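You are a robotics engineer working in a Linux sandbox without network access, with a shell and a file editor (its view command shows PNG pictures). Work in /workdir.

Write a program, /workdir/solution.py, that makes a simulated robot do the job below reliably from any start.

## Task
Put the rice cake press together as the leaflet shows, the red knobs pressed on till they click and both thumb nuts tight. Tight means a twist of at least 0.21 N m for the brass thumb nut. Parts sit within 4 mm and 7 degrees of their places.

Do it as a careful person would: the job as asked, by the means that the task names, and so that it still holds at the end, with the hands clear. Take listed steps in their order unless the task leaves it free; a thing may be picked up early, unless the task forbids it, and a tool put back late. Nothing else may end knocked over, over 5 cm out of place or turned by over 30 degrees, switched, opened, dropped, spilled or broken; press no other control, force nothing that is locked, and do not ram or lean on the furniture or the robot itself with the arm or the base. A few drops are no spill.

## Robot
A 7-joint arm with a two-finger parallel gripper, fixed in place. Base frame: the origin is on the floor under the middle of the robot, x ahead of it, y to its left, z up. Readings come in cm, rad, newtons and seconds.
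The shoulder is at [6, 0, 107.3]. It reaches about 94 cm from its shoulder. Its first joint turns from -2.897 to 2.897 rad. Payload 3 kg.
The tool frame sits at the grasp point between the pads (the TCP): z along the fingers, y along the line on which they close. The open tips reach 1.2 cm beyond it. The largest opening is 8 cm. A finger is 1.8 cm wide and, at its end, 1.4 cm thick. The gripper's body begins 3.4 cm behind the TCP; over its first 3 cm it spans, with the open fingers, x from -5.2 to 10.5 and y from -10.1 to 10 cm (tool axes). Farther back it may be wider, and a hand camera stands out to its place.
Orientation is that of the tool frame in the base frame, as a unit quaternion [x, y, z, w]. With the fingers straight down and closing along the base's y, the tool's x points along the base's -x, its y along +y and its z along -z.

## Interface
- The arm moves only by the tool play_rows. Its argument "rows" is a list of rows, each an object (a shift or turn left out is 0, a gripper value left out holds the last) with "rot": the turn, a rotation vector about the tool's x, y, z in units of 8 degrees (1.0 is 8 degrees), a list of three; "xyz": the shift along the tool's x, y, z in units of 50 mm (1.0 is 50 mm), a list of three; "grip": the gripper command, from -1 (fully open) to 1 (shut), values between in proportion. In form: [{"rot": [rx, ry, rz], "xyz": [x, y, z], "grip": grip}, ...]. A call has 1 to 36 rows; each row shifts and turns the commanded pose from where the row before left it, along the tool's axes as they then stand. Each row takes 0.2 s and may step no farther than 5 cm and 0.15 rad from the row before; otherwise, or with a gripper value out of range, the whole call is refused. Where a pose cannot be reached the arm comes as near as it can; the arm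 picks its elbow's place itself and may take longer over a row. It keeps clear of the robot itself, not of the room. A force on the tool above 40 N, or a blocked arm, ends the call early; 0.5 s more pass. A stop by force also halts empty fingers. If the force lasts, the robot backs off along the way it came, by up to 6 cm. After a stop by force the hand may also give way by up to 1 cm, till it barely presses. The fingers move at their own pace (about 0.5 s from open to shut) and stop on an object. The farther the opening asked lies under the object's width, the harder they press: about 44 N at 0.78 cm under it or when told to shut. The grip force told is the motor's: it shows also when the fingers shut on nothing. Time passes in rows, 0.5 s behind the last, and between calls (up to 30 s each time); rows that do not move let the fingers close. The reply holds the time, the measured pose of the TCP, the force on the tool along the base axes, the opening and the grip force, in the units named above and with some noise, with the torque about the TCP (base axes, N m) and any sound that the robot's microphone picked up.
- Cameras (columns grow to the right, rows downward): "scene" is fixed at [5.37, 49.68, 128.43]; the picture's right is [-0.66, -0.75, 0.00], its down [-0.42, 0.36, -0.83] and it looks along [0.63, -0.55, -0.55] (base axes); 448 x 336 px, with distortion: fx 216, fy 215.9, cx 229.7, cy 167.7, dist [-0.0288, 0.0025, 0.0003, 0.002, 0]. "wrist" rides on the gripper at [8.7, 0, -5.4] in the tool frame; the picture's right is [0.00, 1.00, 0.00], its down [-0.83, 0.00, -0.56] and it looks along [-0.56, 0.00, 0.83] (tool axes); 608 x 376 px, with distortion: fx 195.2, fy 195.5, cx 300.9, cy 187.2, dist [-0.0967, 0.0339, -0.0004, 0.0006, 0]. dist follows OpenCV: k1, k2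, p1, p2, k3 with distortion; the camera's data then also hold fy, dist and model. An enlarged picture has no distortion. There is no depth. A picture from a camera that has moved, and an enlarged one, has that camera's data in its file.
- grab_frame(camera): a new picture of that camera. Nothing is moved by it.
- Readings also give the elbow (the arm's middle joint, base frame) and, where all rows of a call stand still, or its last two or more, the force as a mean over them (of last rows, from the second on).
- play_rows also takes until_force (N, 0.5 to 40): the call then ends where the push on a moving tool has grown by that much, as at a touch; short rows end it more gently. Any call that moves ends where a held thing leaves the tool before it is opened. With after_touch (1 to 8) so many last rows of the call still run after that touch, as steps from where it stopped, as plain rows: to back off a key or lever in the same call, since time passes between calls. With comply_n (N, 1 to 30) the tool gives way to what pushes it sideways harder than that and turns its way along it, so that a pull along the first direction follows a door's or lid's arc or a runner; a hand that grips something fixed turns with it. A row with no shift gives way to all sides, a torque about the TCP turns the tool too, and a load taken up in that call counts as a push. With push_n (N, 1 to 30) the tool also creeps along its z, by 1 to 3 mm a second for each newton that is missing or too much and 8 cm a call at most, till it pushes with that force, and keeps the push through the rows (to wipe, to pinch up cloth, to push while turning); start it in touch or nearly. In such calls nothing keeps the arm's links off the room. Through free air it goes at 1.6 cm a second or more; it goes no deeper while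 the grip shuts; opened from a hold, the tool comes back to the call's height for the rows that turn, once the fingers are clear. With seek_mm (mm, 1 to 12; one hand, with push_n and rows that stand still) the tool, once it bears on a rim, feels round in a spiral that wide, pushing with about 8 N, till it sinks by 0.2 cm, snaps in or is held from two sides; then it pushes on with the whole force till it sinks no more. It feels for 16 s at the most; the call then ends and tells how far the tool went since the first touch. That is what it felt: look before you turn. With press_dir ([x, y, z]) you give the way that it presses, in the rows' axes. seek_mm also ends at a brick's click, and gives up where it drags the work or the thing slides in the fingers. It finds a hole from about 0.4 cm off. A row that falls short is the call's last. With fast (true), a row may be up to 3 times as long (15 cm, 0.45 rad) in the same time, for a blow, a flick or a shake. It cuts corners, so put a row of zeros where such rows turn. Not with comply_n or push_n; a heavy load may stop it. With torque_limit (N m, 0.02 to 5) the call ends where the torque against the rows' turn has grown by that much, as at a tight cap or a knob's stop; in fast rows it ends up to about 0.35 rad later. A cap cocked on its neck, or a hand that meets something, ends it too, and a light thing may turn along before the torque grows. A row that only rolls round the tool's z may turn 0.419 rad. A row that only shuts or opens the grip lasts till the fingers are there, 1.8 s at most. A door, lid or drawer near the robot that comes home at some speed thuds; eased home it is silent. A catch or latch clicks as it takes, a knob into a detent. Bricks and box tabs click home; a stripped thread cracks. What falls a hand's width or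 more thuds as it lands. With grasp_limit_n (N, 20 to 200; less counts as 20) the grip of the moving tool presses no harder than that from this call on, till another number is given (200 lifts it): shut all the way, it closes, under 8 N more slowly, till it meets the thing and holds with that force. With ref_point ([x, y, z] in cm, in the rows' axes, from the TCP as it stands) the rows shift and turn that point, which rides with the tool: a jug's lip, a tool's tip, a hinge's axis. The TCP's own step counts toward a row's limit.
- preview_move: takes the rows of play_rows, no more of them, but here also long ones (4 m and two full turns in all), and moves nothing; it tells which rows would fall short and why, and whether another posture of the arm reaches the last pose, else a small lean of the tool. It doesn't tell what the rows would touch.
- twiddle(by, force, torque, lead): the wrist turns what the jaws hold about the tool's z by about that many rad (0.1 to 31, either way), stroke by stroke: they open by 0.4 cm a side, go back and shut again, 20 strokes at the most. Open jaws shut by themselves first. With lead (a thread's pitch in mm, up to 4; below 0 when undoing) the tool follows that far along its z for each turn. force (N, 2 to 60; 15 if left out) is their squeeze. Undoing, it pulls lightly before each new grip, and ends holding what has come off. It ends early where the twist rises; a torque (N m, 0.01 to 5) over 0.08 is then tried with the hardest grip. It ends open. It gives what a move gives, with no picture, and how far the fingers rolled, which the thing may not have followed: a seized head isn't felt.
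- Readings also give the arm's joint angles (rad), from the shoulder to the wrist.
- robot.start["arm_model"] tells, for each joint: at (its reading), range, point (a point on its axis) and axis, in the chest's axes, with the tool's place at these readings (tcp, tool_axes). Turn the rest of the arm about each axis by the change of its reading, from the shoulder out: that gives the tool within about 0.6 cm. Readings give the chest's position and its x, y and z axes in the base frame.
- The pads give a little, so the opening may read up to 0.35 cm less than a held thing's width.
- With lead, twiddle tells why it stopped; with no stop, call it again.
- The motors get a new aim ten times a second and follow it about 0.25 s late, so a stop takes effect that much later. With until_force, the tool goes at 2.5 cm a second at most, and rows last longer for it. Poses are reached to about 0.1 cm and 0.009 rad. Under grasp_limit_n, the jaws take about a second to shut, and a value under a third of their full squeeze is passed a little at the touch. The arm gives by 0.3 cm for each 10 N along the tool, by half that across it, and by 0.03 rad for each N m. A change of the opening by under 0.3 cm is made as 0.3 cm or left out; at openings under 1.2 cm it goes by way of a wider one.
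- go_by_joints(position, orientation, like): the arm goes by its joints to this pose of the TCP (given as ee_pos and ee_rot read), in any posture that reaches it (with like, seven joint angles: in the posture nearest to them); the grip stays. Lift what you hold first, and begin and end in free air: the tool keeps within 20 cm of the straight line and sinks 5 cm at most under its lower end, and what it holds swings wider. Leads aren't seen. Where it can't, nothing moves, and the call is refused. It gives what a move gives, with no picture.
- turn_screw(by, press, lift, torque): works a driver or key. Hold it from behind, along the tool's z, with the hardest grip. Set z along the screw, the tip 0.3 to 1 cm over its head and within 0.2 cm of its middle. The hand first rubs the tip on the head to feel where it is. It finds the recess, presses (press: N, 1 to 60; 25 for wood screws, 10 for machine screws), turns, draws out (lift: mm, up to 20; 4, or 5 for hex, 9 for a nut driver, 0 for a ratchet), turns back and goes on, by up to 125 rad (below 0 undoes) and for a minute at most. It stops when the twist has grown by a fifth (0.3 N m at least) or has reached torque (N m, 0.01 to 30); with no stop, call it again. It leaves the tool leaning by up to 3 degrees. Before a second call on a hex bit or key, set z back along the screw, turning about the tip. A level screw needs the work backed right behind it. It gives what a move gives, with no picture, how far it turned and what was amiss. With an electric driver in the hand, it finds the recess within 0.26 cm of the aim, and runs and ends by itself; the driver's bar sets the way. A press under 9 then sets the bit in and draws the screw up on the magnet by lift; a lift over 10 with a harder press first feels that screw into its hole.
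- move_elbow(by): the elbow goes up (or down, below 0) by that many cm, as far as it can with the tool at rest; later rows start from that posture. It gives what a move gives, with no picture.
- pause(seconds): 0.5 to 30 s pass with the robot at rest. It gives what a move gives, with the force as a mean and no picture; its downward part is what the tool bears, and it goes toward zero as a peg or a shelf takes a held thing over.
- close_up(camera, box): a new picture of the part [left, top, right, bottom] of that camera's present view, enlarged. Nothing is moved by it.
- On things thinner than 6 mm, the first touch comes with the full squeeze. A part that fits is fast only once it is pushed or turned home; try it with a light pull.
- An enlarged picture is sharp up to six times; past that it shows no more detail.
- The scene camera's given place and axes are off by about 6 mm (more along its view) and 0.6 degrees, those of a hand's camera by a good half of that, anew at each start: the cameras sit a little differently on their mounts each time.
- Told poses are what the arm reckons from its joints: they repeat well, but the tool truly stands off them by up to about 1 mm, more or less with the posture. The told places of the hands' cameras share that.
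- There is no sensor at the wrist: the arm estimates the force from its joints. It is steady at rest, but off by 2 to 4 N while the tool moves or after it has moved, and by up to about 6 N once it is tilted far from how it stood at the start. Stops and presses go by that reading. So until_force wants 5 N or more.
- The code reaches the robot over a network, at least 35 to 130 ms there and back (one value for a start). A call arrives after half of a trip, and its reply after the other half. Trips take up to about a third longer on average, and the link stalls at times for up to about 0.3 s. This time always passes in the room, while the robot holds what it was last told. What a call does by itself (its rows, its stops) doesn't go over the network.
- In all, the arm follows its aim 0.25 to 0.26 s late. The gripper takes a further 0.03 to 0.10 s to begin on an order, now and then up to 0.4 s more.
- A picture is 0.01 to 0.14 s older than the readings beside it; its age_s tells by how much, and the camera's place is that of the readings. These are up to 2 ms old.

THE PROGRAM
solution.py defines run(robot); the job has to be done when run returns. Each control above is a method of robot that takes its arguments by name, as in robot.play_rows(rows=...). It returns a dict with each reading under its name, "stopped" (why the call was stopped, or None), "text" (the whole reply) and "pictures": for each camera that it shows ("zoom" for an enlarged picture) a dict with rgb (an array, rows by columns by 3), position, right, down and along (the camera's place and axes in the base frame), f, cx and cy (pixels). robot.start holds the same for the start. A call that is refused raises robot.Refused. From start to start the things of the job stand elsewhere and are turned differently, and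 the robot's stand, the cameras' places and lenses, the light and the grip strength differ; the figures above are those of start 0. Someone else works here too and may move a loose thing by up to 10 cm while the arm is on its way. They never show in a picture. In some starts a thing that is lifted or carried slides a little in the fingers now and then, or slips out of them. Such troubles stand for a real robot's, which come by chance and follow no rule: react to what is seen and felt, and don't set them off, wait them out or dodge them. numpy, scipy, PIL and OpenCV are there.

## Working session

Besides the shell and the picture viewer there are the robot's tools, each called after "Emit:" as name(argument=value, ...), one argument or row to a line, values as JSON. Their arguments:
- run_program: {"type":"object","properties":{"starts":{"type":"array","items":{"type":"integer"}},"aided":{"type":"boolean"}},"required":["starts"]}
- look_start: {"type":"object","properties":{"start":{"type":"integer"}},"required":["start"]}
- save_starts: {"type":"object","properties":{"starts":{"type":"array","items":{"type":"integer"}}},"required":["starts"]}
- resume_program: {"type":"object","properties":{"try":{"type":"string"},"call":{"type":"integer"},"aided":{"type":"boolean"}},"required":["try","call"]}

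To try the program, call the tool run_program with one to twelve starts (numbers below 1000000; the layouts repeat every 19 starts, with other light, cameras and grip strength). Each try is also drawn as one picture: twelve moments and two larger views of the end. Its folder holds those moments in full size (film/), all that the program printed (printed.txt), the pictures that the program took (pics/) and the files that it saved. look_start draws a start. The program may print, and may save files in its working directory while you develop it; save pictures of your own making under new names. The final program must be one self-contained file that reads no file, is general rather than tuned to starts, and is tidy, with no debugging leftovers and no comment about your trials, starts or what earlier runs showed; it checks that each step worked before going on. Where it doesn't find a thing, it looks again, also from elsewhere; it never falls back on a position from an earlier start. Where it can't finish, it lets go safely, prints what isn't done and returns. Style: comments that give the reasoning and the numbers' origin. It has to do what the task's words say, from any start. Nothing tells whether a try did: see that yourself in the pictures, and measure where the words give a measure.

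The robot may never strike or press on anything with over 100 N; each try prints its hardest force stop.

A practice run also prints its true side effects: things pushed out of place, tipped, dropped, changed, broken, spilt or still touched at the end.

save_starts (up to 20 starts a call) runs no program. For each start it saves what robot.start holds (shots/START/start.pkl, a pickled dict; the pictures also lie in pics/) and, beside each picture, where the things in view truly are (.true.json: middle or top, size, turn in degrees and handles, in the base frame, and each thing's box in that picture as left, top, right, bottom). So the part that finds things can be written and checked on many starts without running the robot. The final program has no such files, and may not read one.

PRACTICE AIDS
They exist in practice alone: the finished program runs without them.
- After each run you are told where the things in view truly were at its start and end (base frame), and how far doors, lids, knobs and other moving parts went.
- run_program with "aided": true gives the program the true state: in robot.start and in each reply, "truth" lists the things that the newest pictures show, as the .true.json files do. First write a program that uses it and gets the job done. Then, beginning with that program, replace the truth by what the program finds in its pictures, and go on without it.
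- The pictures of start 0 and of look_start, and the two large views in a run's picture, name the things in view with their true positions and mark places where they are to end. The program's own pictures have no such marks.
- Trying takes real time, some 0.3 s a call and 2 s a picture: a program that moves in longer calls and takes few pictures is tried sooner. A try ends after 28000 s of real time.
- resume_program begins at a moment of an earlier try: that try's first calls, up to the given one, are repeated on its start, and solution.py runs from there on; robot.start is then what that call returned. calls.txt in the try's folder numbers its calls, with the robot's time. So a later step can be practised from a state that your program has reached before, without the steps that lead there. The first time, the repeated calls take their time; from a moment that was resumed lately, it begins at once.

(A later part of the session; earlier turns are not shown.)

```bash
cd /workdir; cat src/40_fit.py src/45_find.py
```

```text
# ---------------------------------------------------------------- measuring things by their edges

# An edge is a row of points, each with the edge's direction, the direction across it and the
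# colour mix that falls off that way: an array of shape (points, 4, 3) in the part's own frame.

def rim(radius, z, mix=ANY, x=0.0, hole=False):
    angles = np.linspace(0, 2 * np.pi, int(np.clip(30 * radius, 24, 60)), endpoint=False)
    out = np.stack([np.cos(angles), np.sin(angles), 0 * angles], 1)
    return np.stack([radius * out + [x, 0, z], np.cross(UP, out), -out if hole else out, 0 * out + mix], 1)


def straight(start, end, out, mix=ANY, spacing=0.25):
    start, end = np.array(start, float), np.array(end, float)
    length = np.linalg.norm(end - start)
    points = np.linspace(start, end, max(3, int(length / spacing)))
    return np.stack(np.broadcast_arrays(points, (end - start) / length, np.array(out, float), mix), 1)


def flanks(radius, low, high, eye, mix=ANY):
    """The two outlines of an upright cylinder as seen from `eye`."""
    away = np.hypot(eye[0], eye[1])
    if away < radius + 2.0:
        return np.zeros((0, 4, 3))
    spacing = 0.08 * np.linalg.norm(eye - high * UP) / away     # even in the picture, however steep the view
    outs = [heading(bearing(eye) + side * np.degrees(np.arccos(radius / away))) for side in (-1, 1)]
    return np.vstack([straight(radius * o + low * UP, radius * o + high * UP, o, mix, spacing) for o in outs])


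def facing(edges, eye):
    """How far the wall under each point of a top edge is turned to the eye, as a slope."""
    sight = eye - edges[:, 0]
    return (sight * edges[:, 2]).sum(1) / np.abs(sight[:, 2])


def slab_edges(kind, eye):
    length, width, top, holes = SLABS[kind]
    mix = {"plate": GREEN, "press bar": YELLOW}.get(kind, ANY)
    x, y = length / 2, width / 2
    edges = np.vstack([straight([0.2 - x, s * y, top], [x - 0.2, s * y, top], [0, s, 0], mix, 0.6) for s in (-1, 1)]
                      + [straight([s * x, 0.2 - y, top], [s * x, y - 0.2, top], [s, 0, 0], mix) for s in (-1, 1)])
    # Where a wall shows, its foot makes a second edge close by; so only edges over a hidden wall
    # count. Small holes are dark all over and count whole.
    edges = [edges[facing(edges, eye) < 0.01]]
    for at, radius in holes:
        hole = rim(radius, top, BRIGHT if radius < 1 else mix, at, hole=True)
        edges.append(hole if radius < 1 else hole[facing(hole, eye) < 0.01])
    return np.vstack(edges)


def edges_of(kind, eye):
    """The edges of a part that show from `eye`, which is given in the part's frame."""
    if kind in SLABS:
        return slab_edges(kind, eye)
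    if kind == "cup":                       # one of the plate's large holes, from the plate's underside
        return rim(2.447, 1.0, GREEN, hole=True)
    if kind == "pin":                       # all that shows of a tamper under the press bar
        return np.vstack([rim(0.2, 7.4), rim(0.4, 7.15)])
    if kind == "ring":
        return np.vstack([rim(2.39, 2.4), rim(2.19, 2.4)])
    if kind == "tamper":
        return np.vstack([rim(2.12, 1.6), rim(0.9, 5.0), rim(0.2, 7.4), flanks(2.12, 0.2, 1.5, eye),
                          flanks(0.4, 5.6, 7.0, eye)])
    if kind == "stem":                      # all that shows clearly of a tamper in its ring
        return np.vstack([rim(0.9, 5.0), rim(0.2, 7.4), flanks(0.9, 3.6, 4.9, eye), flanks(0.4, 5.6, 7.0, eye)])
    if kind == "tube":
        return np.vstack([rim(0.8, 10.41), rim(0.46, 10.41), flanks(0.8, 0.2, 10.2, eye)])
    if kind == "knob":
        # Its top is rounded by 0.35 cm; the outline lies where the line of sight grazes that.
        crown, foot = rim(0.74, 1.55, RED), rim(1.07, 0.03, RED)
        crown = crown[facing(crown, eye) < 0.02]
        crown[:, 2] -= facing(crown, eye)[:, None] * UP
        crown[:, 2] /= np.linalg.norm(crown[:, 2], axis=1, keepdims=True)
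        crown[:, 0] += 0.35 * crown[:, 2]
        return np.vstack([crown, crown, foot[facing(foot, eye) > 0.02], flanks(1.09, 0.1, 1.4, eye, RED)])
    if kind == "nut":
        return np.vstack([rim(1.4, 1.6), rim(0.4, 1.6, BRIGHT, hole=True)])
    if kind == "wheel":                     # a nut on its post, which fills the hole
        foot = rim(1.45, 0.62, YELLOW)
        return np.vstack([rim(1.42, 1.6), foot[facing(foot, eye) > 0.02], flanks(1.47, 0.7, 1.5, eye, YELLOW)])
    return np.vstack([rim(0.3, 16.2), rim(0.4, 16.1)])      # a post's flat tip and its chamfer


class Trace:
    """The edges of a part at a supposed pose, laid over one picture."""

    def __init__(self, view, kind, pose):
        edges = edges_of(kind, pose.inv().apply(view.place))
        edges = edges[view.holds(pose.apply(edges[:, 0]))]
        self.view, self.points, self.mix = view, edges[:, 0], edges[:, 3]
        self.pixels, along, out = (view.project(pose.apply(self.points + 0.01 * d))
                                   for d in (0, edges[:, 1], edges[:, 2]))
        across = (along - self.pixels)[:, ::-1] * [1, -1]
        across *= np.where((across * (out - self.pixels)).sum(1) < 0, -1, 1)[:, None]
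        self.across = across / (np.linalg.norm(across, axis=1)[:, None] + 1e-9)
        self.grain = view.grain(pose.apply(self.points))
        self.found = np.zeros(len(edges), bool)

    def fall(self, change):
        """How well a change of colour (points, samples, 3) suits each point."""
        signed = np.einsum("psc,pc->ps", change, self.mix)
        return np.where(self.mix.any(1)[:, None], signed, np.linalg.norm(change, axis=2) * 0.6)

    def score(self, pose, shifts, step):
        """For each shift of the part, how much of an edge lies under the points."""
        blur = max(0.8, 0.6 * step / np.median(self.grain))
        image = cv2.GaussianBlur(self.view.image, (0, 0), blur)
        pixels = self.view.project(pose.apply(self.points)[:, None] + shifts)
        side = 1.2 * blur * self.across[:, None]
        fall = self.fall(sample(image, pixels - side) - sample(image, pixels + side))
        return (fall / (np.abs(fall) + 0.2)).sum(0)

    def snap(self, reach):
        """Moves each point to the best edge within `reach` of it, the nearer the better."""
        span = np.maximum(reach / self.grain, 2.5)
        ticks = np.linspace(-1.5, 1.5, 61)
        offsets = span[:, None] * ticks
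        profile = sample(self.view.image, self.pixels[:, None] + offsets[..., None] * self.across[:, None])
        sigma = max(0.9 / np.median(span), 0.08) / 0.05
        fall = self.fall(-2.5 * sigma * ndimage.gaussian_filter1d(profile, sigma, axis=1, order=1))
        peak = (fall >= np.roll(fall, 1, 1)) & (fall > np.roll(fall, -1, 1)) & (np.abs(ticks) <= 1)
        best = (np.sqrt(np.maximum(fall, 0)) * peak * np.exp(-ticks ** 2)).argmax(1).clip(1, 59)
        rows = np.arange(len(best))
        a, b, c = (fall[rows, best + k] for k in (-1, 0, 1))
        between = np.clip((c - a) / (2 * (2 * b - a - c) + 1e-9), -1, 1)
        self.pixels = self.pixels + (span * (ticks[best] + 0.05 * between))[:, None] * self.across
        self.found = peak[rows, best] & (b > 0.05)      # the table's grain stays under 0.05
        return self

    def misses(self, pose):
        """How far each edge that was found lies from the part's own."""
        miss = ((self.view.project(pose.apply(self.points)) - self.pixels) * self.across).sum(1)
        return (miss * self.grain)[self.found]

    def support(self, pose):
        """The share of the part's edges that the picture bears out."""
        near = np.abs(self.misses(pose)) < np.maximum(0.025, self.grain[self.found])
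        return near.sum() / max(len(self.points), 20)


def shifts_in(first, second, half, step):
    ticks = np.arange(-half, half + step / 2, step)
    return (ticks[:, None, None] * first + ticks[None, :, None] * second).reshape(-1, 3)


def fit(views, kind, pose, free, shifts=None, step=0.05, reaches=(0.1, 0.06, 0.04)):
    """Fits a part's edges to pictures; returns its pose and how well they bear it out.

    `free` numbers the shifts and turns (in the part's axes) that may change. `shifts`, spaced by
    `step`, are tried first, since the edges are followed only as far as the first of `reaches`.
    """
    traces = [trace for trace in (Trace(view, kind, pose) for view in views) if len(trace.points) > 10]
    if not traces:
        return pose, 0.0
    if shifts is not None:
        score = sum(trace.score(pose, shifts, step) for trace in traces)
        # Along a plain edge any shift scores alike; the smallest is taken.
        pose = pose.shifted(shifts[(score * (1 - 0.1 * np.linalg.norm(shifts, axis=1))).argmax()])
    basis = np.eye(6)[list(free)]
    for reach in reaches:
        traces = [trace.snap(reach) for trace in (Trace(view, kind, pose) for view in views) if len(trace.points) > 10]
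        if sum(trace.found.sum() for trace in traces) < 12:
            return pose, 0.0

        def misses(x):
            # The last terms hold still whatever the edges leave open.
            moved = pose.nudged(x @ basis)
            return np.concatenate([trace.misses(moved) for trace in traces] + [0.05 * x])

        pose = pose.nudged(least_squares(misses, np.zeros(len(basis)), loss="cauchy", f_scale=reach / 4,
                                         x_scale="jac", max_nfev=8).x @ basis)
    return pose, float(np.mean([trace.support(pose) for trace in traces]))


def fit_upright(view, kind, pose, low, high):
    """Fits a part that may have slid along its upright by `low` to `high`; a bar may also lean along its length."""
    shifts = np.outer(np.arange(low, high, 0.05), pose.axis(2))
    if kind not in SLABS:
        return fit([view], kind, pose, (1, 2), shifts)
    leans = np.array([0.0, -3.0, 3.0, -7.0, 7.0])
    fits = [fit([view], kind, pose * Pose(turn=Rotation.from_rotvec(lean * Y, degrees=True)), (1, 2, 4), shifts) for lean in leans]
    return fits[int(np.argmax([support for _, support in fits] - 0.03 * np.abs(leans) ** 0.5))]


def calibrate(views, mount, plate):
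    """Finds how the camera sits on the hand from pictures of the resting plate taken all round it.

    Returns the mount, the plate's pose and the support of the worst picture.
    """
    basis = np.eye(6)[[0, 1, 5]]

    def placed(x):
        for view in views:
            view.camera = view.tool * mount.nudged(x[:6])
        return plate.nudged(x[6:] @ basis)

    for reach in (1.4, 0.7, 0.3, 0.15, 0.08):
        placed(np.zeros(9))
        traces = [Trace(view, "plate", plate).snap(reach) for view in views]

        def misses(x):
            moved = placed(x)
            return np.concatenate([trace.misses(moved) for trace in traces] + [0.01 * x])

        x = least_squares(misses, np.zeros(9), loss="cauchy", f_scale=reach / 4, x_scale="jac", max_nfev=15).x
        plate, mount = placed(x), mount.nudged(x[:6])
    return mount, plate, min(trace.support(plate) for trace in traces)


# ---------------------------------------------------------------- finding things

def slab_guesses(plan, kind):
    """Poses at which a flat part may lie in a plan taken at about the height of its top."""
    length, width = SLABS[kind][:2]
    if kind == "top bar":
        return top_bar_guesses(plan)
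    if kind == "plate":
        mask = plan.closed(plan.hue(GREEN) > 0.45, 0.6)
    elif kind == "press bar":
        mask = plan.opened(plan.closed(plan.brassy(), 0.3), 0.6)
    else:
        mask = plan.opened(plan.neutral(), 2.5)
    return [standing(at_height(middle, TABLE), yaw) for middle, yaw, a, b, area in plan.patches(mask)
            if abs(a - length) < 5 and abs(b - width) < 0.4 * width and area > 0.6 * length * width]


def top_bar_guesses(plan):
    """Its wood is much like the table's, so it is known by two dark holes with a redder strip between."""
    bright = plan.around(plan.bright, 0, 0.25)
    dark = 1 - bright / (cv2.erode(bright, plan.kernel(0.7, 0.9)) + 0.02)
    red = np.clip(plan.hue(RED), -0.2, 0.3)
    guesses = []
    for (a, _), (b, _) in itertools.combinations(plan.peaks(dark * (plan.around(plan.wood(), 0.7, 0.9) > 0.5), 0.5, 1.0), 2):
        if abs(flat_distance(a, b) - 2 * POST_X[1]) < 0.7:
            left, strip, right = (plan.sample(red, np.linspace(a, b, 30) + y * heading(bearing(b - a) + 90)) for y in (-2.2, 0, 2.2))
            contrast = np.percentile(strip - np.minimum(left, right), 20)
            if contrast > 0.025:
                guesses.append(standing(at_height((a + b) / 2, TABLE), bearing(b - a)))
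    return guesses


def best_fit(views, kind, guesses, least):
    """The pose of a flat part, from the guess that its edges bear out best, or None."""
    fits = [fit([view for view in views if view.holds(guess.place)], kind, guess, (0, 1, 5),
                shifts_in(guess.axis(0), guess.axis(1), 1.5, 0.25), 0.25, (0.5, 0.25, 0.12)) for guess in guesses]
    pose, support = max(fits, key=lambda found: found[1], default=(None, 0.0))
    log("slab", kind, [round(f[1], 2) for f in fits])  #dbg
    return pose if support > least else None


def find_table(plan):
    """The outline of the wooden top, which the things on it may cut into several patches."""
    outlines = cv2.findContours(plan.opened(plan.wood(), 2.0), cv2.RETR_EXTERNAL, cv2.CHAIN_APPROX_SIMPLE)[0]
    large = [outline for outline in outlines if cv2.contourArea(outline) * plan.step ** 2 > 150]
    return (plan.corner[:2] + cv2.convexHull(np.vstack(large))[:, 0] * plan.step).astype(np.float32)


def depth_in(outline, place):
    return cv2.pointPolygonTest(outline, (float(place[0]), float(place[1])), True)


def find_leaflet(plan, base, table):
    """The foot of the white sheet that stands on the table, as a pose with y toward its back, and its width."""
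    on_base = (np.abs(base.inv().apply(plan.points)[..., :2]) < np.array(SLABS["base"][:2]) / 2 + 0.7).all(-1)
    on_table = cv2.fillConvexPoly(np.zeros(on_base.shape, np.uint8), ((table - plan.corner[:2]) / plan.step).astype(np.int32), 1)
    printed = plan.seen & ~plan.wood() & ~on_base & (on_table > 0) & (plan.around(plan.neutral(), 0, 4.0) > 0.2)
    paper = plan.opened(ndimage.binary_fill_holes(printed), 2.6)
    outline = max(cv2.findContours(paper, cv2.RETR_EXTERNAL, cv2.CHAIN_APPROX_NONE)[0], key=cv2.contourArea, default=None)
    if outline is None or cv2.contourArea(outline) * plan.step ** 2 < 100:
        return None
    points = np.array([plan.point(*cell) for cell in outline[:, 0]])
    # The foot is the straight stretch of the outline that lies foremost.
    backs = [heading(base.yaw + 90 + turn) for turn in np.arange(-50, 50, 0.5)]
    back = max(backs, key=lambda back: (points @ back < (points @ back).min() + 0.5).sum())
    foot = points[points @ back < (points @ back).min() + 0.7]
    along = foot @ np.cross(back, UP)
    # Rounding the mask took 1 cm off each end; what is short of the sheet's 41 cm may lie on either side.
    width = np.ptp(along) + 2.0
    middle = (foot[along.argmin()] + foot[along.argmax()]) / 2
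    middle += back * (np.median(foot @ back) - middle @ back)
    return standing(at_height(middle, TABLE), bearing(back) - 90), max(width, 82.0 - width)


def find_clutter(plan):
    """Points on the outline of large red things, such as the tape dispenser, which is under 8 cm high."""
    outlines = cv2.findContours(plan.opened(plan.hue(RED) > 0.35, 0.8), cv2.RETR_EXTERNAL, cv2.CHAIN_APPROX_NONE)[0]
    return np.array([at_height(plan.point(*cell), TABLE + z) for outline in outlines for cell in outline[::8, 0]
                     for z in (2.0, 5.0, 8.0) if cv2.contourArea(outline) * plan.step ** 2 > 25]).reshape(-1, 3)


def ring_score(plan):
    # The wall mirrors the table; only the rim shows, as a thin pale circle round a dark floor.
    white = plan.image @ WHITE
    rim = cv2.morphologyEx(white, cv2.MORPH_TOPHAT, plan.kernel(0, 0.35))
    circle = plan.around(np.clip(rim / 0.12, 0, 1), 2.3 - 0.1, 2.3 + 0.1)
    return circle * (plan.around(white, 0, 1.7) < 0.2)


def tamper_score(plan):
    white = plan.neutral() & (plan.bright > 0.8)
    inside, outside = plan.around(white, 0.6, 2.0), plan.around(white, 2.5, 3.1)
    return (inside - outside) * (plan.around(plan.bright, 0.6, 2.0) > 1.15 * plan.around(plan.bright, 2.5, 3.1))


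def tube_score(plan):
    # The mouth is a pale ring round a dark bore.
    pale = np.clip(plan.image @ WHITE / 0.25, 0, 1) * (plan.hue(GREEN) < 0.45)
    bore = plan.around(plan.bright, 0, 0.3) / (plan.around(plan.bright, 0.55, 0.75) + 0.02)
    steel = plan.around(plan.brassy(), 0.55, 1.0) < 0.4
    return (plan.around(pale, 0.55, 0.75) - 0.7 * plan.around(pale, 1.1, 1.5)) * (bore < 0.5) * steel


def knob_score(plan):
    red = plan.hue(RED) > 0.6
    return plan.around(red, 0, 1.1) - 2 * plan.around(red, 1.9, 2.5) - plan.around(plan.neutral(), 1.9, 2.5) / 2


def nut_score(plan):
    brass = plan.brassy()
    return plan.around(brass, 0.6, 1.4) - 2 * plan.around(brass, 2.0, 2.5)


# round parts: how many there are, their score, and the height of what it looks for
ROUND = {"ring": (4, ring_score, 2.4), "tamper": (4, tamper_score, 1.3), "tube": (2, tube_score, 10.5),
         "knob": (4, knob_score, 1.0), "nut": (2, nut_score, 1.2)}


def find_round(view, kind, foot, middle, half, possible):
    """The upright round parts of a kind that a view shows at `possible` places, as (place, score)."""
    _, score, height = ROUND[kind]
    above = view.place[2] - foot - height
    step = float(np.clip(above / view.focal[0], 0.06, 0.13))
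    plan = Plan([view], middle, foot + height, half, step)
    whole = plan.around(plan.seen, 0, 2.5 if kind in ("ring", "tamper") else 1.5) > 0.97
    for place, value in plan.peaks(score(plan) * whole, 0.4, 2.0):
        if possible(place):
            # Colours alone mislead: a nut that mirrors a lamp looks like a tube's mouth, but for its edges.
            place = at_height(place, foot)
            pose, support = fit([view], kind, standing(place), (0, 1), shifts_in(X, Y, 0.5, 0.1), 0.1, (0.2, 0.1))
            if support + 0.4 * value > 0.84:
                yield (place if kind in ("ring", "tube") else pose.place), support
```

```bash
cd /workdir; cat src/50_room.py src/55_grasps.py
```

```text
# ---------------------------------------------------------------- room for the hand

# Boxes round the hand in the tool frame, as two corners; the fingers are added by their opening.
HAND = [((-2.35, -10.1, -5.5), (2.35, 10.1, -3.4)),     # the body, which widens toward the wrist
        ((-2.8, -10.2, -7.5), (2.8, 10.2, -5.5)),
        ((-3.2, -10.4, -12.6), (3.2, 10.4, -7.5)),
        ((-5.2, -1.8, -8.5), (0.0, 1.8, -3.4)),         # a plug's housing
        ((0.0, -2.1, -10.0), (11.0, 2.1, -3.9)),        # the camera on its stalk
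        ((-2.5, -9.0, -19.0), (2.5, 9.0, -12.0))]       # the handle on the last link
LAST_LINK = (4.5, -10.2)                    # its radius, and where along the tool it begins
WRIST = (20.7, 8.8)                         # the wrist lies so far behind the TCP and beside the tool's axis
UPPER_ARM, FOREARM = 32.7, 39.3             # from the arm's model; the forearm's axis lies 12 degrees steeper
ARM_SPAN = (22.5, 71.5)                     # how near and how far from the shoulder the wrist can be
# The last joint allows -119 to 209 degrees between the hand's yaw and its azimuth; near those
# ends the elbow swings out.
TWIST = (-100.0, 190.0)
LEAFLET_LEAN, LEAFLET_TOP = 20.0, 100.0
CORNERS = np.array(list(itertools.product((0, 1), repeat=3)))


def twist(pose):
    return wrap(pose.yaw - azimuth(pose.place), -135.0)


def wrist_of(places, fingers):
    """Where the wrist is for these TCP places and directions of the fingers."""
    behind = places - WRIST[0] * fingers
    inward = SHOULDER - behind
    inward = inward - (inward * fingers).sum(-1, keepdims=True) * fingers
    return behind + WRIST[1] * inward / np.linalg.norm(inward, axis=-1, keepdims=True)


def span(pose):
    return float(np.linalg.norm(wrist_of(pose.place, pose.axis(2)) - SHOULDER))


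def wrist_roll(pose):
    """How far the forearm rolls for a hand that leans sideways. It is most where the hand is in line
    with the forearm, and it adds to the twist of the last joint."""
    fingers = pose.axis(2)
    reach = wrist_of(pose.place, fingers) - SHOULDER
    length, out = np.linalg.norm(reach), heading(bearing(reach))
    dip = np.arccos(np.clip((length ** 2 + FOREARM ** 2 - UPPER_ARM ** 2) / (2 * length * FOREARM), -1, 1))
    slope = np.arcsin(reach[2] / length) - dip - np.radians(12.0)
    bend, side = fingers @ (np.sin(slope) * out - np.cos(slope) * UP), fingers @ np.cross(UP, out)
    # The elbow takes up the first 5 degrees by swinging out.
    return float(np.degrees(np.arctan2(side - np.clip(side, -0.09, 0.09), max(bend, 1e-3))))


def at_ease(pose):
    """Whether the arm holds this pose with its elbow up and no joint near its end."""
    if not ARM_SPAN[0] < span(pose) < ARM_SPAN[1]:
        return False
    roll = wrist_roll(pose)
    return abs(roll) < 35 and all(TWIST[0] < twist(pose) + share * roll < TWIST[1] for share in (0, 1))


def at_a_stretch(pose):
    """Whether the arm holds this pose at all. When it is nearly straight, it can roll about itself
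    so that the hand lies in its plane; the last joint's turn is then reckoned from that plane."""
    inward = pose.inv().apply(SHOULDER)
    return at_ease(pose) or (60.0 < span(pose) < ARM_SPAN[1] + 0.3 and -110 < wrap(bearing(inward), -135.0) < 212
                             and -125 < twist(pose) < 215)


def within_reach(pose, spare=0.0):
    """The pose, drawn toward the robot as far as the arm needs."""
    for _ in range(60):
        if span(pose) <= ARM_SPAN[1] - spare:
            break
        pose = pose.shifted(-0.5 * heading(azimuth(pose.place)))
    return pose


def finger_boxes(opening):
    """A finger is 1.4 cm thick at its end and about 2.6 cm at its root."""
    return [((-x, side * opening / 2, z0), (x, side * (opening / 2 + thick), z1))
            for side in (-1, 1) for x, thick, z0, z1 in ((0.95, 1.4, -1.0, 1.2), (1.1, 2.6, -3.4, -1.0))]


def shell(kind):
    """Points on the outside of a part, close enough that no finger fits between them."""
    if kind in TURNED:
        lows = [0.0] + [top for _, top in TURNED[kind]]
        return np.array([radius * heading(angle) + z * UP for (radius, top), low in zip(TURNED[kind], lows)
                         for z in np.linspace(top, low, int(top - low) + 1)
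                         for angle in np.linspace(0, 360, max(6, int(9 * radius)), endpoint=False)])
    length, width, top, _ = SLABS[kind]
    points = [[x, y, top] for x in np.linspace(-length / 2, length / 2, int(length) + 1)
              for y in np.linspace(-width / 2, width / 2, int(width / 1.5) + 1)]
    uprights = {"base": ("post", POST_X), "holder": ("peg", (-3.0, 3.0))}.get(kind, (None, ()))
    return np.vstack([points] + [shell(uprights[0]) + [x, 0, 0] for x in uprights[1]])


SHELLS = {kind: shell(kind) for kind in [*SLABS, *TURNED]}


class Thing:
    """A part, where it was last seen."""

    def __init__(self, kind, pose, score=1.0):
        self.kind, self.pose, self.score = kind, pose, score
        self.fitted = kind == "base"

    def points(self):
        return self.pose.apply(SHELLS[self.kind])


class Room:
    """What stands on the table. All of it rises from the table, so a hand that is clear of it at
    some pose is also clear on the way straight down to that pose."""

    def __init__(self):
        self.things = []
        self.leaflet = None                 # the pose of its foot, and its width
        self.clutter = np.zeros((0, 3))
        self.table = None

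    def loose(self, kind):
        return [thing for thing in self.things if thing.kind == kind and not thing.fitted]

    def without(self, things):
        room = copy.copy(self)
        room.things = [thing for thing in self.things if thing not in things]
        return room

    def points(self):
        sets = [thing.points() for thing in self.things] + [self.clutter]
        if self.leaflet is not None:
            foot, width = self.leaflet
            slope, rise = np.tan(np.radians(LEAFLET_LEAN)), LEAFLET_TOP - TABLE
            sets += [foot.apply(np.linspace([x, 0, 0], [x, slope * rise, rise], 30)) for x in (-width / 2, width / 2)]
            sets.append(foot.apply(np.linspace([-width / 2, slope * rise, rise], [width / 2, slope * rise, rise], 42)))
        return np.vstack(sets)

    def leaflet_gap(self, points):
        """The distance of points from the leaflet, taken as a wedge with its prop behind it."""
        if self.leaflet is None:
            return np.full(points.shape[:-1], np.inf)
        (foot, width), lean = self.leaflet, np.radians(LEAFLET_LEAN)
        x, y, z = np.moveaxis(foot.inv().apply(points), -1, 0)
        return np.max([z * np.sin(lean) - y * np.cos(lean), np.abs(x) - width / 2, z + TABLE - LEAFLET_TOP, y - 20.0], axis=0)

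    def gaps(self, poses, boxes, arm=True):
        """For each pose of the tool, the least distance (up to 5 cm) of its boxes from the room.

        With `arm`, the arm's last links count too, and so does the table.
        """
        places = np.array([pose.place for pose in poses])
        turns = np.array([pose.turn.as_matrix() for pose in poses])
        boxes = np.sort(np.array(boxes, float), axis=1)
        corners = boxes[:, CORNERS, np.arange(3)].reshape(-1, 3) @ turns.transpose(0, 2, 1) + places[:, None]
        gap = np.minimum(self.leaflet_gap(corners).min(1), 5.0)
        points = self.points()
        if arm:
            gap = np.minimum(gap, corners[..., 2].min(1) - TABLE)
            # The wrist and the forearm, as balls of 6.5 cm on the way to the shoulder.
            wrist = wrist_of(places, turns[..., 2])
            back = (SHOULDER - wrist) / np.linalg.norm(SHOULDER - wrist, axis=1, keepdims=True)
            for ball in (places - WRIST[0] * turns[..., 2], wrist, wrist + 7 * back, wrist + 14 * back):
                if len(points):
                    gap = np.minimum(gap, cKDTree(points).query(ball)[0] - 6.5)
                gap = np.minimum(gap, self.leaflet_gap(ball) - 6.5)
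        low, high = corners.min((0, 1)) - 5.0, corners.max((0, 1)) + 5.0
        points = points[((points > low) & (points < high)).all(1)]
        if not len(points):
            return gap
        local = ((points - places[:, None]) @ turns).astype(np.float32).transpose(2, 0, 1).copy()
        for first, last in boxes.astype(np.float32):
            out = [np.maximum(np.maximum(first[i] - local[i], local[i] - last[i]), 0) for i in range(3)]
            gap = np.minimum(gap, np.sqrt((out[0] ** 2 + out[1] ** 2 + out[2] ** 2).min(1)))
        if arm:
            beside = np.maximum(np.hypot(local[0], local[1]) - LAST_LINK[0], 0)
            gap = np.minimum(gap, np.hypot(beside, np.maximum(local[2] - LAST_LINK[1], 0)).min(1))
        return gap

    def hides(self, place, eye):
        """Whether the leaflet or the press stands in the line of sight from `eye` to `place`."""
        sight = np.linspace(place, eye, 80)
        press = [thing.points() for thing in self.things if thing.fitted]
        return self.leaflet_gap(sight).min() < 0 or bool(press and cKDTree(np.vstack(press)).query(sight)[0].min() < 0.9)


# ---------------------------------------------------------------- choosing how to hold a part

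TILTS = (0, -8, -15, -22, -30, 8, 15)       # of the hand, in the order of liking
FAR_TILTS = (21, -38, -45, -52)             # for parts in a corner or at the end of the arm's reach


def tilts_for(kind):
    """The tilts at which a part can be fitted. A nut is turned about the fingers' axis."""
    return (0,) if kind in SLABS or kind == "nut" else TILTS


def tips_under(tilt):
    """How far the fingertips reach below the TCP: they end 1.2 cm beyond it and 0.9 cm to each side."""
    return 1.2 * np.cos(np.radians(tilt)) + 0.9 * abs(np.sin(np.radians(tilt)))


def hold_for(kind, tilt, short=0.0, higher=0.0):
    """The pose of a part in the tool frame when it is taken at this tilt, the TCP `short` of its axis."""
    return Pose([-short * np.sign(tilt), 0.0, TIPS[kind] + higher + tips_under(tilt)], hand_down(0.0, tilt)).inv()


def gape(kind):
    """How far the fingers open for a part. Bars lie close together; a tamper's disc is wider anyway."""
    return width_of(kind) + (0.8 if kind in SLABS else 1.2)


def lowest(kind, seat):
    """A tube is let go a little over its seat, since the post would meet the palm."""
    return seat.shifted(2.6 * UP) if kind == "tube" else seat


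def best_pose(room, kind, pose, hold, twisted=45.0, allowed=at_ease):
    """The tool's pose with the most room for a part so held at `pose`, and a mark that is below 0
    if it is too tight. A round part may face any way, a bar two."""
    yaws = pose.yaw + np.arange(0.0, 360.0, 180.0 if kind in SLABS else 6.0)
    tools = [tool for tool in (standing(pose.place, yaw) * hold.inv() for yaw in yaws) if allowed(tool)]
    if not tools:
        return None, -9.0
    # Beside a bar the fingers open no more than there is room for.
    boxes = finger_boxes(width_of(kind) - 0.4 if kind in SLABS else gape(kind))
    hand, fingers = room.gaps(tools, HAND), room.gaps(tools, boxes, arm=False)
    marks = np.minimum(np.minimum(hand - 0.45, 3 * (fingers - 0.15)), 1.5)
    # Among equals: an arm that is not quite stretched, and a twist near the one it has.
    liking = [0.2 * min(ARM_SPAN[1] - span(tool), 2.0) - abs(twist(tool) - twisted) / 1500 for tool in tools]
    best = int(np.argmax(np.where(marks > 0, marks + liking, marks - 1)))
    return tools[best], float(marks[best])


def grasp_for_seat(room, thing, seat, twisted=45.0):
    """A grasp with which the part can also go to its seat, or None."""
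    kind, room = thing.kind, room.without([thing])
    options = []
    for tilt in tilts_for(kind):
        hold = hold_for(kind, tilt)
        grasp, mark = best_pose(room, kind, thing.pose, hold, twisted)
        if mark > 0 and kind not in SLABS:
            mark = min(mark, best_pose(room, kind, lowest(kind, seat), hold)[1])
        if mark > 0:
            options.append((mark - abs(tilt) / 30, grasp))
        if mark > 0.6:
            break
    return max(options, key=lambda option: option[0])[1] if options else None


def any_grasp(room, thing, twisted=45.0, bold=True):
    """A grasp that will do for moving the part on the table, or None.

    A full grip from an easy posture comes first. Failing that, and if `bold`, the arm stretches, and
    the pads take the part off their middle or higher up: a tamper by its pin, others by their upper half.
    """
    kind, room = thing.kind, room.without([thing])
    high = {"tamper": 1.9, "ring": 0.3, "knob": 0.4, "nut": 0.3}.get(kind, 0.0)
    awkward = [(0.0, 0.0), (0.5, 0.0), (-0.5, 0.0), (0.0, high), (0.6, high), (-0.5, high), (1.1, 0.0)]
    for allowed, offsets in [(at_ease, awkward[:1]), (at_a_stretch, awkward)][:1 + bold]:
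        options = []
        for tilt, (short, higher) in itertools.product((0,) if kind in SLABS else TILTS + FAR_TILTS, offsets):
            grasp, mark = best_pose(room, kind, thing.pose, hold_for(kind, tilt, short, higher), twisted, allowed)
            if mark > 0:
                ease = min(mark, 0.8) + 0.5 * min(ARM_SPAN[1] - span(grasp), 1.5)
                if ease > 1.5:
                    return grasp
                options.append((ease - abs(tilt) / 90 - abs(short) / 3 - 0.1 * (higher > 0), grasp))
        if options:
            return max(options, key=lambda option: option[0])[1]
    return None
```

```bash
cd /workdir; cat src/60_arm.py src/70_scout.py
```

```text
# ---------------------------------------------------------------- the arm and its camera

class Trouble(Exception):
    """A step did not go as planned; it can be tried again after a new look."""


SHORT = "the arm fell short"


def line(start, goal, step, least=1):
    """Poses on the straight way from one pose to another, a row apart."""
    turn = (start.turn.inv() * goal.turn).as_rotvec()
    count = max(least, int(np.ceil(max(np.linalg.norm(goal.place - start.place) / step, np.linalg.norm(turn) / 0.12))))
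    return [Pose(start.place + f * (goal.place - start.place), start.turn * Rotation.from_rotvec(f * turn))
            for f in np.arange(1, count + 1) / count]


def swing(start, goal):
    """Poses on a way round the shoulder, on which the last joint stays within its range."""
    ends = np.array([[azimuth(p.place), flat_distance(p.place, SHOULDER), p.place[2], twist(p)] for p in (start, goal)])
    leans = [about_z(-p.yaw) * p.turn for p in (start, goal)]
    lean = (leans[0].inv() * leans[1]).as_rotvec()
    change = ends[1] - ends[0]
    length = np.linalg.norm([np.radians(change[0]) * ends[:, 1].max(), change[1], change[2]])
    count = max(1, int(np.ceil(max(length / 3.5, (np.radians(abs(change[0] + change[3])) + np.linalg.norm(lean)) / 0.13))))
    poses = []
    for f in np.arange(count + 1) / count:
        around, out, z, twisted = ends[0] + f * change
        poses.append(Pose(at_height(SHOULDER + out * heading(around), z),
                          about_z(around + twisted) * leans[0] * Rotation.from_rotvec(f * lean)))
    return poses


class Arm:
    """Moves the tool. Each move is reckoned from the pose last read, so no error adds up."""

    def __init__(self, robot, room):
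        self.robot, self.room = robot, room
        self.load = None                    # the thing in the fingers
        self.hold = None                    # its pose in the tool frame
        self.width = 0.0                    # and its width between the pads
        self.heard = ""
        self.stalled = False                # whether the last twiddle ended at a rising twist
        self.read(robot.start)

    def read(self, reply):
        self.reply = reply
        self.pose = Pose(reply["ee_pos"], Rotation.from_quat(reply["ee_rot"]))
        self.opening = float(reply["grip_width"])
        self.heard += f" {reply.get('heard', '')}"
        log_reply(reply)  #dbg
        return reply["stopped"]

    def follow(self, poses, rest=0, opening=None, **options):
        """Goes through the poses, a row each, and rests; returns why it was stopped, or None."""
        way = [self.pose]
        for goal in poses + [poses[-1] if poses else self.pose] * rest:
            way += line(way[-1], goal, 4.8)
        steps = [a.inv() * b for a, b in zip(way, way[1:])]
        rows = [{"xyz": (step.place / 5).tolist(), "rot": (step.turn.as_rotvec(degrees=True) / 8).tolist()} for step in steps]
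        if opening is not None:
            rows[0]["grip"] = float(np.clip(1 - opening / 4, -1, 1))
        for first in range(0, len(rows), 36):
            stopped = self.read(self.robot.play_rows(rows=rows[first:first + 36], **options))
            if stopped:
                return stopped
            if poses and np.linalg.norm(self.pose.place - way[min(first + 36, len(rows))].place) > 0.8:
                return SHORT
        return None

    def grip(self, opening):
        self.follow([], rest=3, opening=opening)

    def holding(self):
        return self.opening > self.width - 0.45

    def check(self, stopped):
        """Raises if the load is gone or a free move was stopped."""
        if self.load is not None and not self.holding():
            raise Trouble(f"the {self.load.kind} slipped out")
        if stopped:
            raise Trouble(f"a move was stopped: {stopped}")

    def move(self, goal, step=3.0, rest=0, **options):
        self.check(self.follow(line(self.pose, goal, step), rest, **options))

    def rise(self, by, step=1.0):
        self.move(self.pose.shifted(by * UP), step)

    def push(self, force, rows, **options):
        """Presses straight down with this force for so many rows."""
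        self.follow([], rest=rows, push_n=force, press_dir=self.pose.turn.inv().apply(-UP).tolist(), **options)
        self.check(None)

    def stir(self, radius, by):
        """Sinks by so much while it goes round three times at this radius; takes back what it could not sink."""
        start = self.pose
        self.follow([start.shifted(radius * min(5 * f, 1.0, 12 * (1 - f)) * heading(1080 * f) - by * f * UP)
                     for f in np.arange(1, 35) / 34], rest=2)
        self.check(None)
        held = self.pose.place[2] - start.place[2] + by
        if held > 0.15:
            self.rise(held)

    def twiddle(self, **options):
        self.stalled = bool(self.read(self.robot.twiddle(**options)))

    def back_out(self, by=2.0):
        """Goes slowly straight up, off whatever the hand or its load is on or next to."""
        for _ in range(10):
            self.follow(line(self.pose, within_reach(self.pose.shifted(by * UP)), 0.5))
            if self.gaps([self.pose])[0] > 0.5:
                break

    def gaps(self, poses, opening=None):
        """The room left round the hand, its fingers and its load at these poses."""
        boxes = finger_boxes(self.opening if opening is None else opening)
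        if self.load is not None:
            points = self.hold.apply(SHELLS[self.load.kind])
            boxes.append((points.min(0), points.max(0)))
        room = self.room.without([self.load])
        return np.minimum(room.gaps(poses, HAND), room.gaps(poses, boxes, arm=False))

    def route(self, goal, opening):
        """Up, across and down, no higher than it takes to pass everything by 1.5 cm.

        Keeping low spares a part a long fall if it slips.
        """
        way = swing(self.pose, goal)
        # Where the way begins or ends close to something, it need not keep farther off than that.
        spare = np.clip(self.gaps([self.pose, goal], opening).min() - 0.1, 0.3, 1.5) if len(way) < 4 else 1.5
        floor = min(self.pose.place[2], goal.place[2])
        while True:
            across = [within_reach(Pose(at_height(p.place, max(p.place[2], floor)), p.turn)) for p in way]
            easy = floor > TABLE + 25 or max(abs(wrist_roll(pose)) for pose in across) < 45
            if floor > LEAFLET_TOP + 12 or easy and self.gaps(across, opening).min() > spare:
                break
            floor += 1.5
        ends = [line(a, b, 3.0) if np.linalg.norm(a.place - b.place) > 0.01 else []
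                for a, b in ((self.pose, across[0]), (across[-1], goal))]
        log("travel", goal.place, round(twist(goal)), round(goal.tilt), "floor", round(floor, 1), "q", np.array(self.reply["joint angles"]))  #dbg
        # A row of rest at each corner keeps the arm from cutting it.
        return ends[0] + ends[0][-1:] + across[1:] + across[-1:] * bool(ends[1]) + ends[1]

    def unwind(self):
        """Brings the elbow back into the upright plane through the hand, if it has swung out of it.

        The first and third joints can wind against each other until one is at its end. The move by
        joints may sink by 5 cm, so it is made well over the leaflet's top.
        """
        if abs(self.reply["joint angles"][2]) < 0.9:
            return
        log("UNWIND", np.array(self.reply["joint angles"]))  #dbg
        height = max(self.pose.place[2], LEAFLET_TOP + 12.0)
        self.follow(line(self.pose, within_reach(Pose(at_height(self.pose.place, height), self.pose.turn), 3.0), 3.0))
        around, twisted = azimuth(self.pose.place), np.clip(twist(self.pose), -60.0, 150.0)
        if self.pose.place[2] > LEAFLET_TOP + 6.0:
            self.check(self.read(self.robot.go_by_joints(
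                position=at_height(SHOULDER + 50.0 * heading(around), height).tolist(),
                orientation=hand_down(around + twisted).as_quat().tolist(),
                like=[float(np.radians(around)), 0.1, 0.0, 1.7, 0.0, 1.3, float(-np.radians(twisted))])))
        log("UNWOUND", np.array(self.reply["joint angles"]), self.pose.place, twisted)  #dbg

    def travel(self, goal, rest=0, opening=None):
        for _ in range(3):
            if self.load is None or _:
                self.unwind()
            stopped = self.follow(self.route(goal, max(self.opening, opening or 0.0)), rest, opening)
            if stopped != SHORT:
                break
            log("SHORT", self.reply["text"].replace("\n", " | "))  #dbg
            self.read(self.robot.move_elbow(by=20.0))
        self.check(stopped)

    def settle(self, goal, probes=((0.0, 0.0, 0.0),), within=0.03):
        """Creeps to a pose until the `probes` (tool frame) lie `within` their places, seen from above.

        The joints stick and then jump by some 0.5 mm, so this takes a few tries.
        """
        aim = self.pose.place
        for attempt in range(12):
            miss = np.linalg.norm((self.pose.apply(probes) - goal.apply(probes))[:, :2], axis=1).max()
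            if miss < within * (1 + attempt / 10) and abs(self.pose.place[2] - goal.place[2]) < 0.12:
                break
            share = 1.0 if miss > 0.15 else 0.6
            step = self.pose.inv() * goal
            aim = aim + share * (goal.place - self.pose.place)
            self.move(self.pose.nudged(share * np.append(step.place, step.turn.as_rotvec())), rest=1)
            if np.linalg.norm(aim - self.pose.place) > 0.25:        # it is held; more would only strain it
                self.move(self.pose.shifted(self.pose.place - aim), rest=1)
                log("HELD")  #dbg
                break
        log("settled", attempt, round(miss, 3))  #dbg

    def lower(self, z, step=0.1, force=7.0):
        """Goes straight down until the TCP is at `z` or meets something; returns what is left of the way."""
        if self.pose.place[2] > z:
            self.follow(line(self.pose, Pose(at_height(self.pose.place, z), self.pose.turn), step), until_force=force)
            self.check(None)
        return self.pose.place[2] - z


class Eye:
    """The hand camera. The arm has to be at rest for a picture, which is up to 0.14 s old."""

    # as told: it looks at the fingers at 34.2 degrees
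    TOLD = Pose([8.66, 0.0, -5.37], Rotation.from_euler("zy", [90.0, -34.2], degrees=True))

    def __init__(self, robot, arm):
        self.robot, self.arm = robot, arm
        self.lens = robot.start["pictures"]["wrist"]
        self.mount = self.TOLD
        self.wood = wood_colour(self.lens["rgb"])

    def view(self, picture):
        # The picture gives the hand's turn more finely than the readings do.
        tool = Pose(self.arm.pose.place, (told_pose(picture) * self.TOLD.inv()).turn)
        return View(picture, tool * self.mount, self.wood, tool)

    def part(self, box):
        return self.view(self.robot.close_up(camera="wrist", box=[float(b) for b in box])["pictures"]["zoom"])

    def between(self):
        """An enlarged picture of what is between and under the fingers."""
        return self.part([140, 60, 464, 345] if self.arm.opening > 4.5 else [190, 60, 414, 345])

    def whole(self):
        return self.view(self.robot.grab_frame(camera="wrist")["pictures"]["wrist"])

    def on(self, points, margin=1.0):
        """An enlarged picture that holds these points with a margin, as far as the camera sees them."""
        lens = View(self.lens, self.arm.pose * self.mount, self.wood)
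        points = (np.reshape(points, (-1, 1, 3)) + margin * np.vstack([np.eye(3), -np.eye(3)])).reshape(-1, 3)
        size = np.array(lens.image.shape[1::-1], float)
        pixels = np.clip(lens.project(points), 0, size)
        half = size / 2 * np.clip((np.ptp(pixels, axis=0) / size).max(), 1 / 6, 0.75)
        middle = np.clip((pixels.min(0) + pixels.max(0)) / 2, half, size - half)
        return self.part([*(middle - half), *(middle + half)])

    def above(self, place, turn, height):
        """The tool's pose that puts the camera `height` over a place."""
        return Pose(place + height * UP - turn.apply(self.mount.place), turn)


# ---------------------------------------------------------------- keeping track of the table

class Scout:
    """Finds the parts, and finds them again when they have been moved."""

    def __init__(self, robot, arm, eye, room):
        self.robot, self.arm, self.eye, self.room = robot, arm, eye, room
        self.base = None
        self.explored = False
        self.surveys = 0
        self.bench = None                   # where the plate lay at first, with y away from the robot

    def find_plate(self):
        """Looks for the green plate in the first pictures, then in a sweep round the robot."""
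        def views():
            yield self.eye.view(self.robot.start["pictures"]["wrist"])
            scene = self.robot.start["pictures"]["scene"]
            yield View(scene, told_pose(scene), wood_colour(scene["rgb"]))
            for around in (20, -30, 70, -80, 120):
                self.arm.travel(Pose(at_height(SHOULDER + 50 * heading(around), 108), hand_down(around, -5)), rest=2)
                yield self.eye.whole()

        for view in views():
            guesses = slab_guesses(Plan([view], SHOULDER, TABLE + 1, 95, 0.3), "plate")
            if guesses:
                place = guesses[0].place
                return standing(place, wrap(guesses[0].yaw, azimuth(place) - 180, 180))
        raise Trouble("the green plate is nowhere to be seen")

    def overview(self):
        """Pictures of the whole bench from 42 cm up, over the leaflet's top; each time from a little elsewhere."""
        shift = (0.0, 7.0, -7.0)[self.surveys % 3]
        self.surveys += 1
        turn = hand_down(self.bench.yaw + 180, -24)
        places = [self.bench.apply([x + shift, 5.0 - shift, 0.0]) for x in (-50, -28, -6, 16, 38)]
        if flat_distance(places[-1], self.arm.pose.place) < flat_distance(places[0], self.arm.pose.place):
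            places.reverse()
        views = []
        for place in places:
            self.arm.travel(within_reach(self.eye.above(place, turn, 42.0), 2.0), rest=2)
            views.append(self.eye.part([114, 8, 494, 243]))     # all above the fingers, 44 degrees each way
        keep("overview", views)  #dbg
        return views

    def find_slab(self, views, plan, kind, known=()):
        """The pose of a flat part that lies on the table, or None."""
        guesses = [guess for guess in slab_guesses(plan, kind) if depth_in(self.room.table, guess.place) > 0]
        # Edges agree less until the camera is calibrated, and the top bar's are faint.
        least = 0.2 if self.eye.mount is Eye.TOLD or kind == "top bar" else 0.55
        pose = best_fit(views, kind, [*guesses, *known], least)
        return None if pose is None else standing(pose.place, wrap(pose.yaw, self.bench.yaw - 90, 180))

    def map_table(self, views):
        """Notes the table, the base, the bars and the leaflet."""
        room = self.room
        plan = Plan(views, self.bench.place, TABLE + 1.1, 70, 0.15)
        room.table = find_table(plan)
        poses = {kind: self.find_slab(views, plan, kind) for kind in ("base", "plate", "press bar", "top bar")}
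        if poses["base"] is None or poses["plate"] is None:
            raise Trouble("the base and the plate are not both to be seen")
        room.things = [Thing(kind, pose) for kind, pose in poses.items() if pose is not None]
        self.base = room.things[0]
        plan = Plan(views, self.bench.place, TABLE, 75, 0.25)
        room.leaflet, room.clutter = find_leaflet(plan, self.base.pose, room.table), find_clutter(plan)
        log("leaflet", [(self.base.pose.inv().apply(p.place), round(p.yaw - self.base.pose.yaw), round(w)) for p, w in [room.leaflet] * (room.leaflet is not None)])  #dbg

    def calibrate(self, more_views):
        """The camera sits some millimetres off its told place; the parts have less than one of play."""
        plate = self.room.loose("plate")[0]
        views = []
        # Turning the hand all round shows the camera's shift; two heights and tilts tell its lean
        # from that, and both ends of the plate its turn about the fingers.
        for x, twisted, tilt, height in ((13, 165, -10, 20), (-13, 120, -25, 30), (13, 70, 0, 24),
                                         (-13, 20, 5, 20), (13, -30, -25, 30), (-13, -75, -10, 24)):
            place = plate.pose.apply([x, 0.0, 1.0])
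            self.arm.travel(self.clear_of_all(self.eye.above(place, hand_down(azimuth(place) + twisted, tilt), height)),
                            rest=2)
            views.append(self.eye.part([152, 0, 456, 188]))
        keep("cal", views)  #dbg
        mount, pose, support = calibrate(views, self.eye.mount, plate.pose)
        log("mount", (self.eye.TOLD.inv() * mount).place * 10, (self.eye.TOLD.inv() * mount).turn.as_rotvec() * 1e3, support)  #dbg
        if support < 0.6:
            raise Trouble("the pictures of the plate do not agree")
        self.eye.mount, plate.pose = mount, pose
        for view in more_views:
            view.camera = view.tool * mount

    def explore(self):
        self.bench = self.find_plate()
        views = self.overview()
        self.map_table(views)
        self.calibrate(views)
        self.map_table(views)
        self.notice(views, 45.0)
        self.explored = True
        log("found", [(t.kind, round(t.score, 2)) for t in self.room.things])  #dbg

    def survey(self):
        """Looks over the whole bench again."""
        room = self.room
        views = self.overview()
        plan = Plan(views, self.bench.place, TABLE + 1.1, 70, 0.15)
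        for kind in ("base", "plate", "press bar", "top bar"):
            known = next((thing for thing in room.things if thing.kind == kind), None)
            if known is not None and known.fitted and kind != "base":
                continue
            pose = self.find_slab(views, plan, kind, [known.pose] if kind == "base" else [])
            if pose is None:
                continue
            if kind == "base":
                if np.abs(pose.apply(POSTS) - known.pose.apply(POSTS)).max() > 0.8:
                    self.move_press(pose)
                    self.measure_posts(hand_down(wrap(pose.yaw, azimuth(pose.place) - 45, 180), -15))
            elif known is None:
                room.things.append(Thing(kind, pose))
            else:
                known.pose = pose
        self.notice(views, 45.0)

    def clear_of_all(self, pose, away=UP):
        """The pose, raised and drawn in until the hand is within reach and 2 cm from everything."""
        while self.arm.gaps([within_reach(pose, 1.0)])[0] < 2.0:
            pose = pose.shifted(away)
        return within_reach(pose, 1.0)

    def notice(self, views, half, middle=None):
        """Brings the loose round parts up to date with what these views show."""
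        room = self.room
        for kind, (count, _, _) in ROUND.items():
            if sum(thing.kind == kind and thing.fitted for thing in room.things) == count:
                continue
            foot = TABLE + SLABS["holder"][2] * (kind == "tube")
            sights = []
            for view in views:
                def possible(top):
                    return depth_in(room.table, top) > -3 and not room.hides(top, view.place)

                sights += [(flat_distance(place, view.place) / (view.place[2] - foot), Thing(kind, standing(place), score))
                           for place, score in find_round(view, kind, foot, view.place if middle is None else middle, half, possible)]
            seen = []
            for _, thing in sorted(sights, key=lambda sight: sight[0]):         # the steepest view places it best
                if all(flat_distance(thing.pose.place, other.pose.place) > 2.0 for other in seen):
                    seen.append(thing)
            log("seen", kind, [(self.bench.inv().apply(t.pose.place)[:2].round(), round(t.score, 2)) for t in seen])  #dbg
            self.merge(kind, seen, views)
        # The holder is known by the two tubes on its pegs.
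        for a, b in itertools.combinations([thing.pose.place for thing in room.loose("tube")], 2):
            if abs(flat_distance(a, b) - 6.0) < 0.7:
                room.things = room.without(room.loose("holder")).things
                room.things.append(Thing("holder", standing(at_height((a + b) / 2, TABLE), bearing(b - a))))

    def merge(self, kind, seen, views):
        """Takes in new sightings. If the parts then are too many, those that these views miss have gone."""
        room = self.room
        unseen = [thing for thing in room.loose(kind) if thing is not self.arm.load]
        for new in seen:
            old = min(unseen, key=lambda thing: flat_distance(thing.pose.place, new.pose.place), default=None)
            if old is not None and flat_distance(old.pose.place, new.pose.place) < 2.0:
                old.pose, old.score = standing(at_height(new.pose.place, old.pose.place[2])), new.score
                unseen.remove(old)
            else:
                room.things.append(new)

        extra = sum(thing.kind == kind for thing in room.things) - ROUND[kind][0]
        missed = [thing for thing in unseen if any(view.shows(thing.pose.place) for view in views)]
        for thing in sorted(missed, key=lambda thing: thing.score)[:max(extra, 0)]:
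            room.things.remove(thing)

    def locate(self, thing, grasp):
        """Looks at a loose part and its surroundings from over its grasp, and measures where it is."""
        kind, top = thing.kind, thing.pose.place + height_of(thing.kind) * UP
        if kind in SLABS:                   # a bar has to lie along the picture's long side
            pose = self.eye.above(top, hand_down(wrap(thing.pose.yaw + 90, azimuth(top) - 90, 180), -20), 28.0)
        else:
            pose = Pose(top + 18.0 * UP, hand_down(grasp.yaw, np.clip(grasp.tilt, -22, 0)))
        self.arm.travel(self.clear_of_all(pose), rest=2, opening=8.0)
        view = self.eye.on(thing.points(), 11.0)
        keep("locate " + kind, [view])  #dbg
        self.notice([view], 16.0, top)
        if kind in SLABS:
            pose = self.find_slab([view], Plan([view], top, TABLE + 1.1, 30, 0.12), kind)
            if pose is None:
                raise Trouble(f"the {kind} is not where it was")
            thing.pose = pose
        if thing not in self.room.things:
            raise Trouble(f"the {kind} is not where it was")
        pose, support = fit([view], kind, thing.pose, (0, 1, 5) if kind in SLABS else (0, 1), shifts_in(X, Y, 0.6, 0.05))
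        log("located", kind, pose.place, round(pose.yaw, 2), round(support, 2))  #dbg
        if support < (0.3 if kind == "top bar" else 0.45):
            self.room.things.remove(thing)
            raise Trouble(f"the {kind} is not where it was")
        thing.pose = pose

    def measure(self, feature, pose, turn, aside=np.zeros(3)):
        """Looks down on a feature of the press; returns where it is."""
        height = {"cup": 1.0, "pin": 7.4}.get(feature) or height_of(feature)
        top = pose.place + height * UP
        # The picture ends 10 degrees behind the fingers' direction, so a hand that leans forward stands back.
        hand = Pose(top, turn)
        sight = UP - np.tan(np.radians(max(hand.tilt + 3.0, 0.0))) * heading(hand.yaw)
        self.arm.travel(self.clear_of_all(self.eye.above(top + aside + 12.0 * sight, turn, 0.0), sight), rest=2)
        view = self.eye.on(top, 3.6 if feature in ("cup", "ring") else 1.9)
        # A wide search may be drawn down a post's shank, so a narrow one is made as well.
        found, support = max((fit([view], feature, pose, (0, 1), shifts_in(X, Y, half, 0.04)) for half in (0.2, 0.5, 1.2)),
                             key=lambda found: found[1])
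        log("measured", feature, found.place, (found.place - pose.place)[:2], round(support, 2), "from", (view.place - top).round(1))  #dbg
        if support < (0.3 if feature == "cup" else 0.5):    # a cup is many-sided, so a circle fits it less
            raise Trouble(f"a {feature} of the press is not where it was")
        return found

    def measure_posts(self, turn):
        """Places the base by the tips of its posts. The look goes past the side of a bar in the hand."""
        base = self.base
        ends = sorted(POST_X, key=lambda x: flat_distance(base.pose.apply([x, 0, 0]), self.arm.pose.place))
        # The camera is 12 cm over the post and about 5.3 cm over the bar, whose side it passes by 1.4 cm.
        aside = -(self.arm.width / 2 + 1.4) * 12.0 / 5.3 * base.pose.axis(1) * (self.arm.load is not None)
        tips = {x: self.measure("post", base.pose * Pose([x, 0, 0]), turn, aside).place for x in ends}
        left, right = (tips[x] for x in POST_X)
        log("posts apart", round(flat_distance(left, right), 3))  #dbg
        if abs(flat_distance(left, right) - 2 * POST_X[1]) > 0.15:
            raise Trouble("the posts' places do not agree")
        self.move_press(standing((left + right) / 2, bearing(right - left)))

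    def move_press(self, pose):
        """Notes a new pose of the base and of all that is fitted to it."""
        change = pose * self.base.pose.inv()
        for thing in self.room.things:
            if thing.fitted:
                thing.pose = change * thing.pose
```

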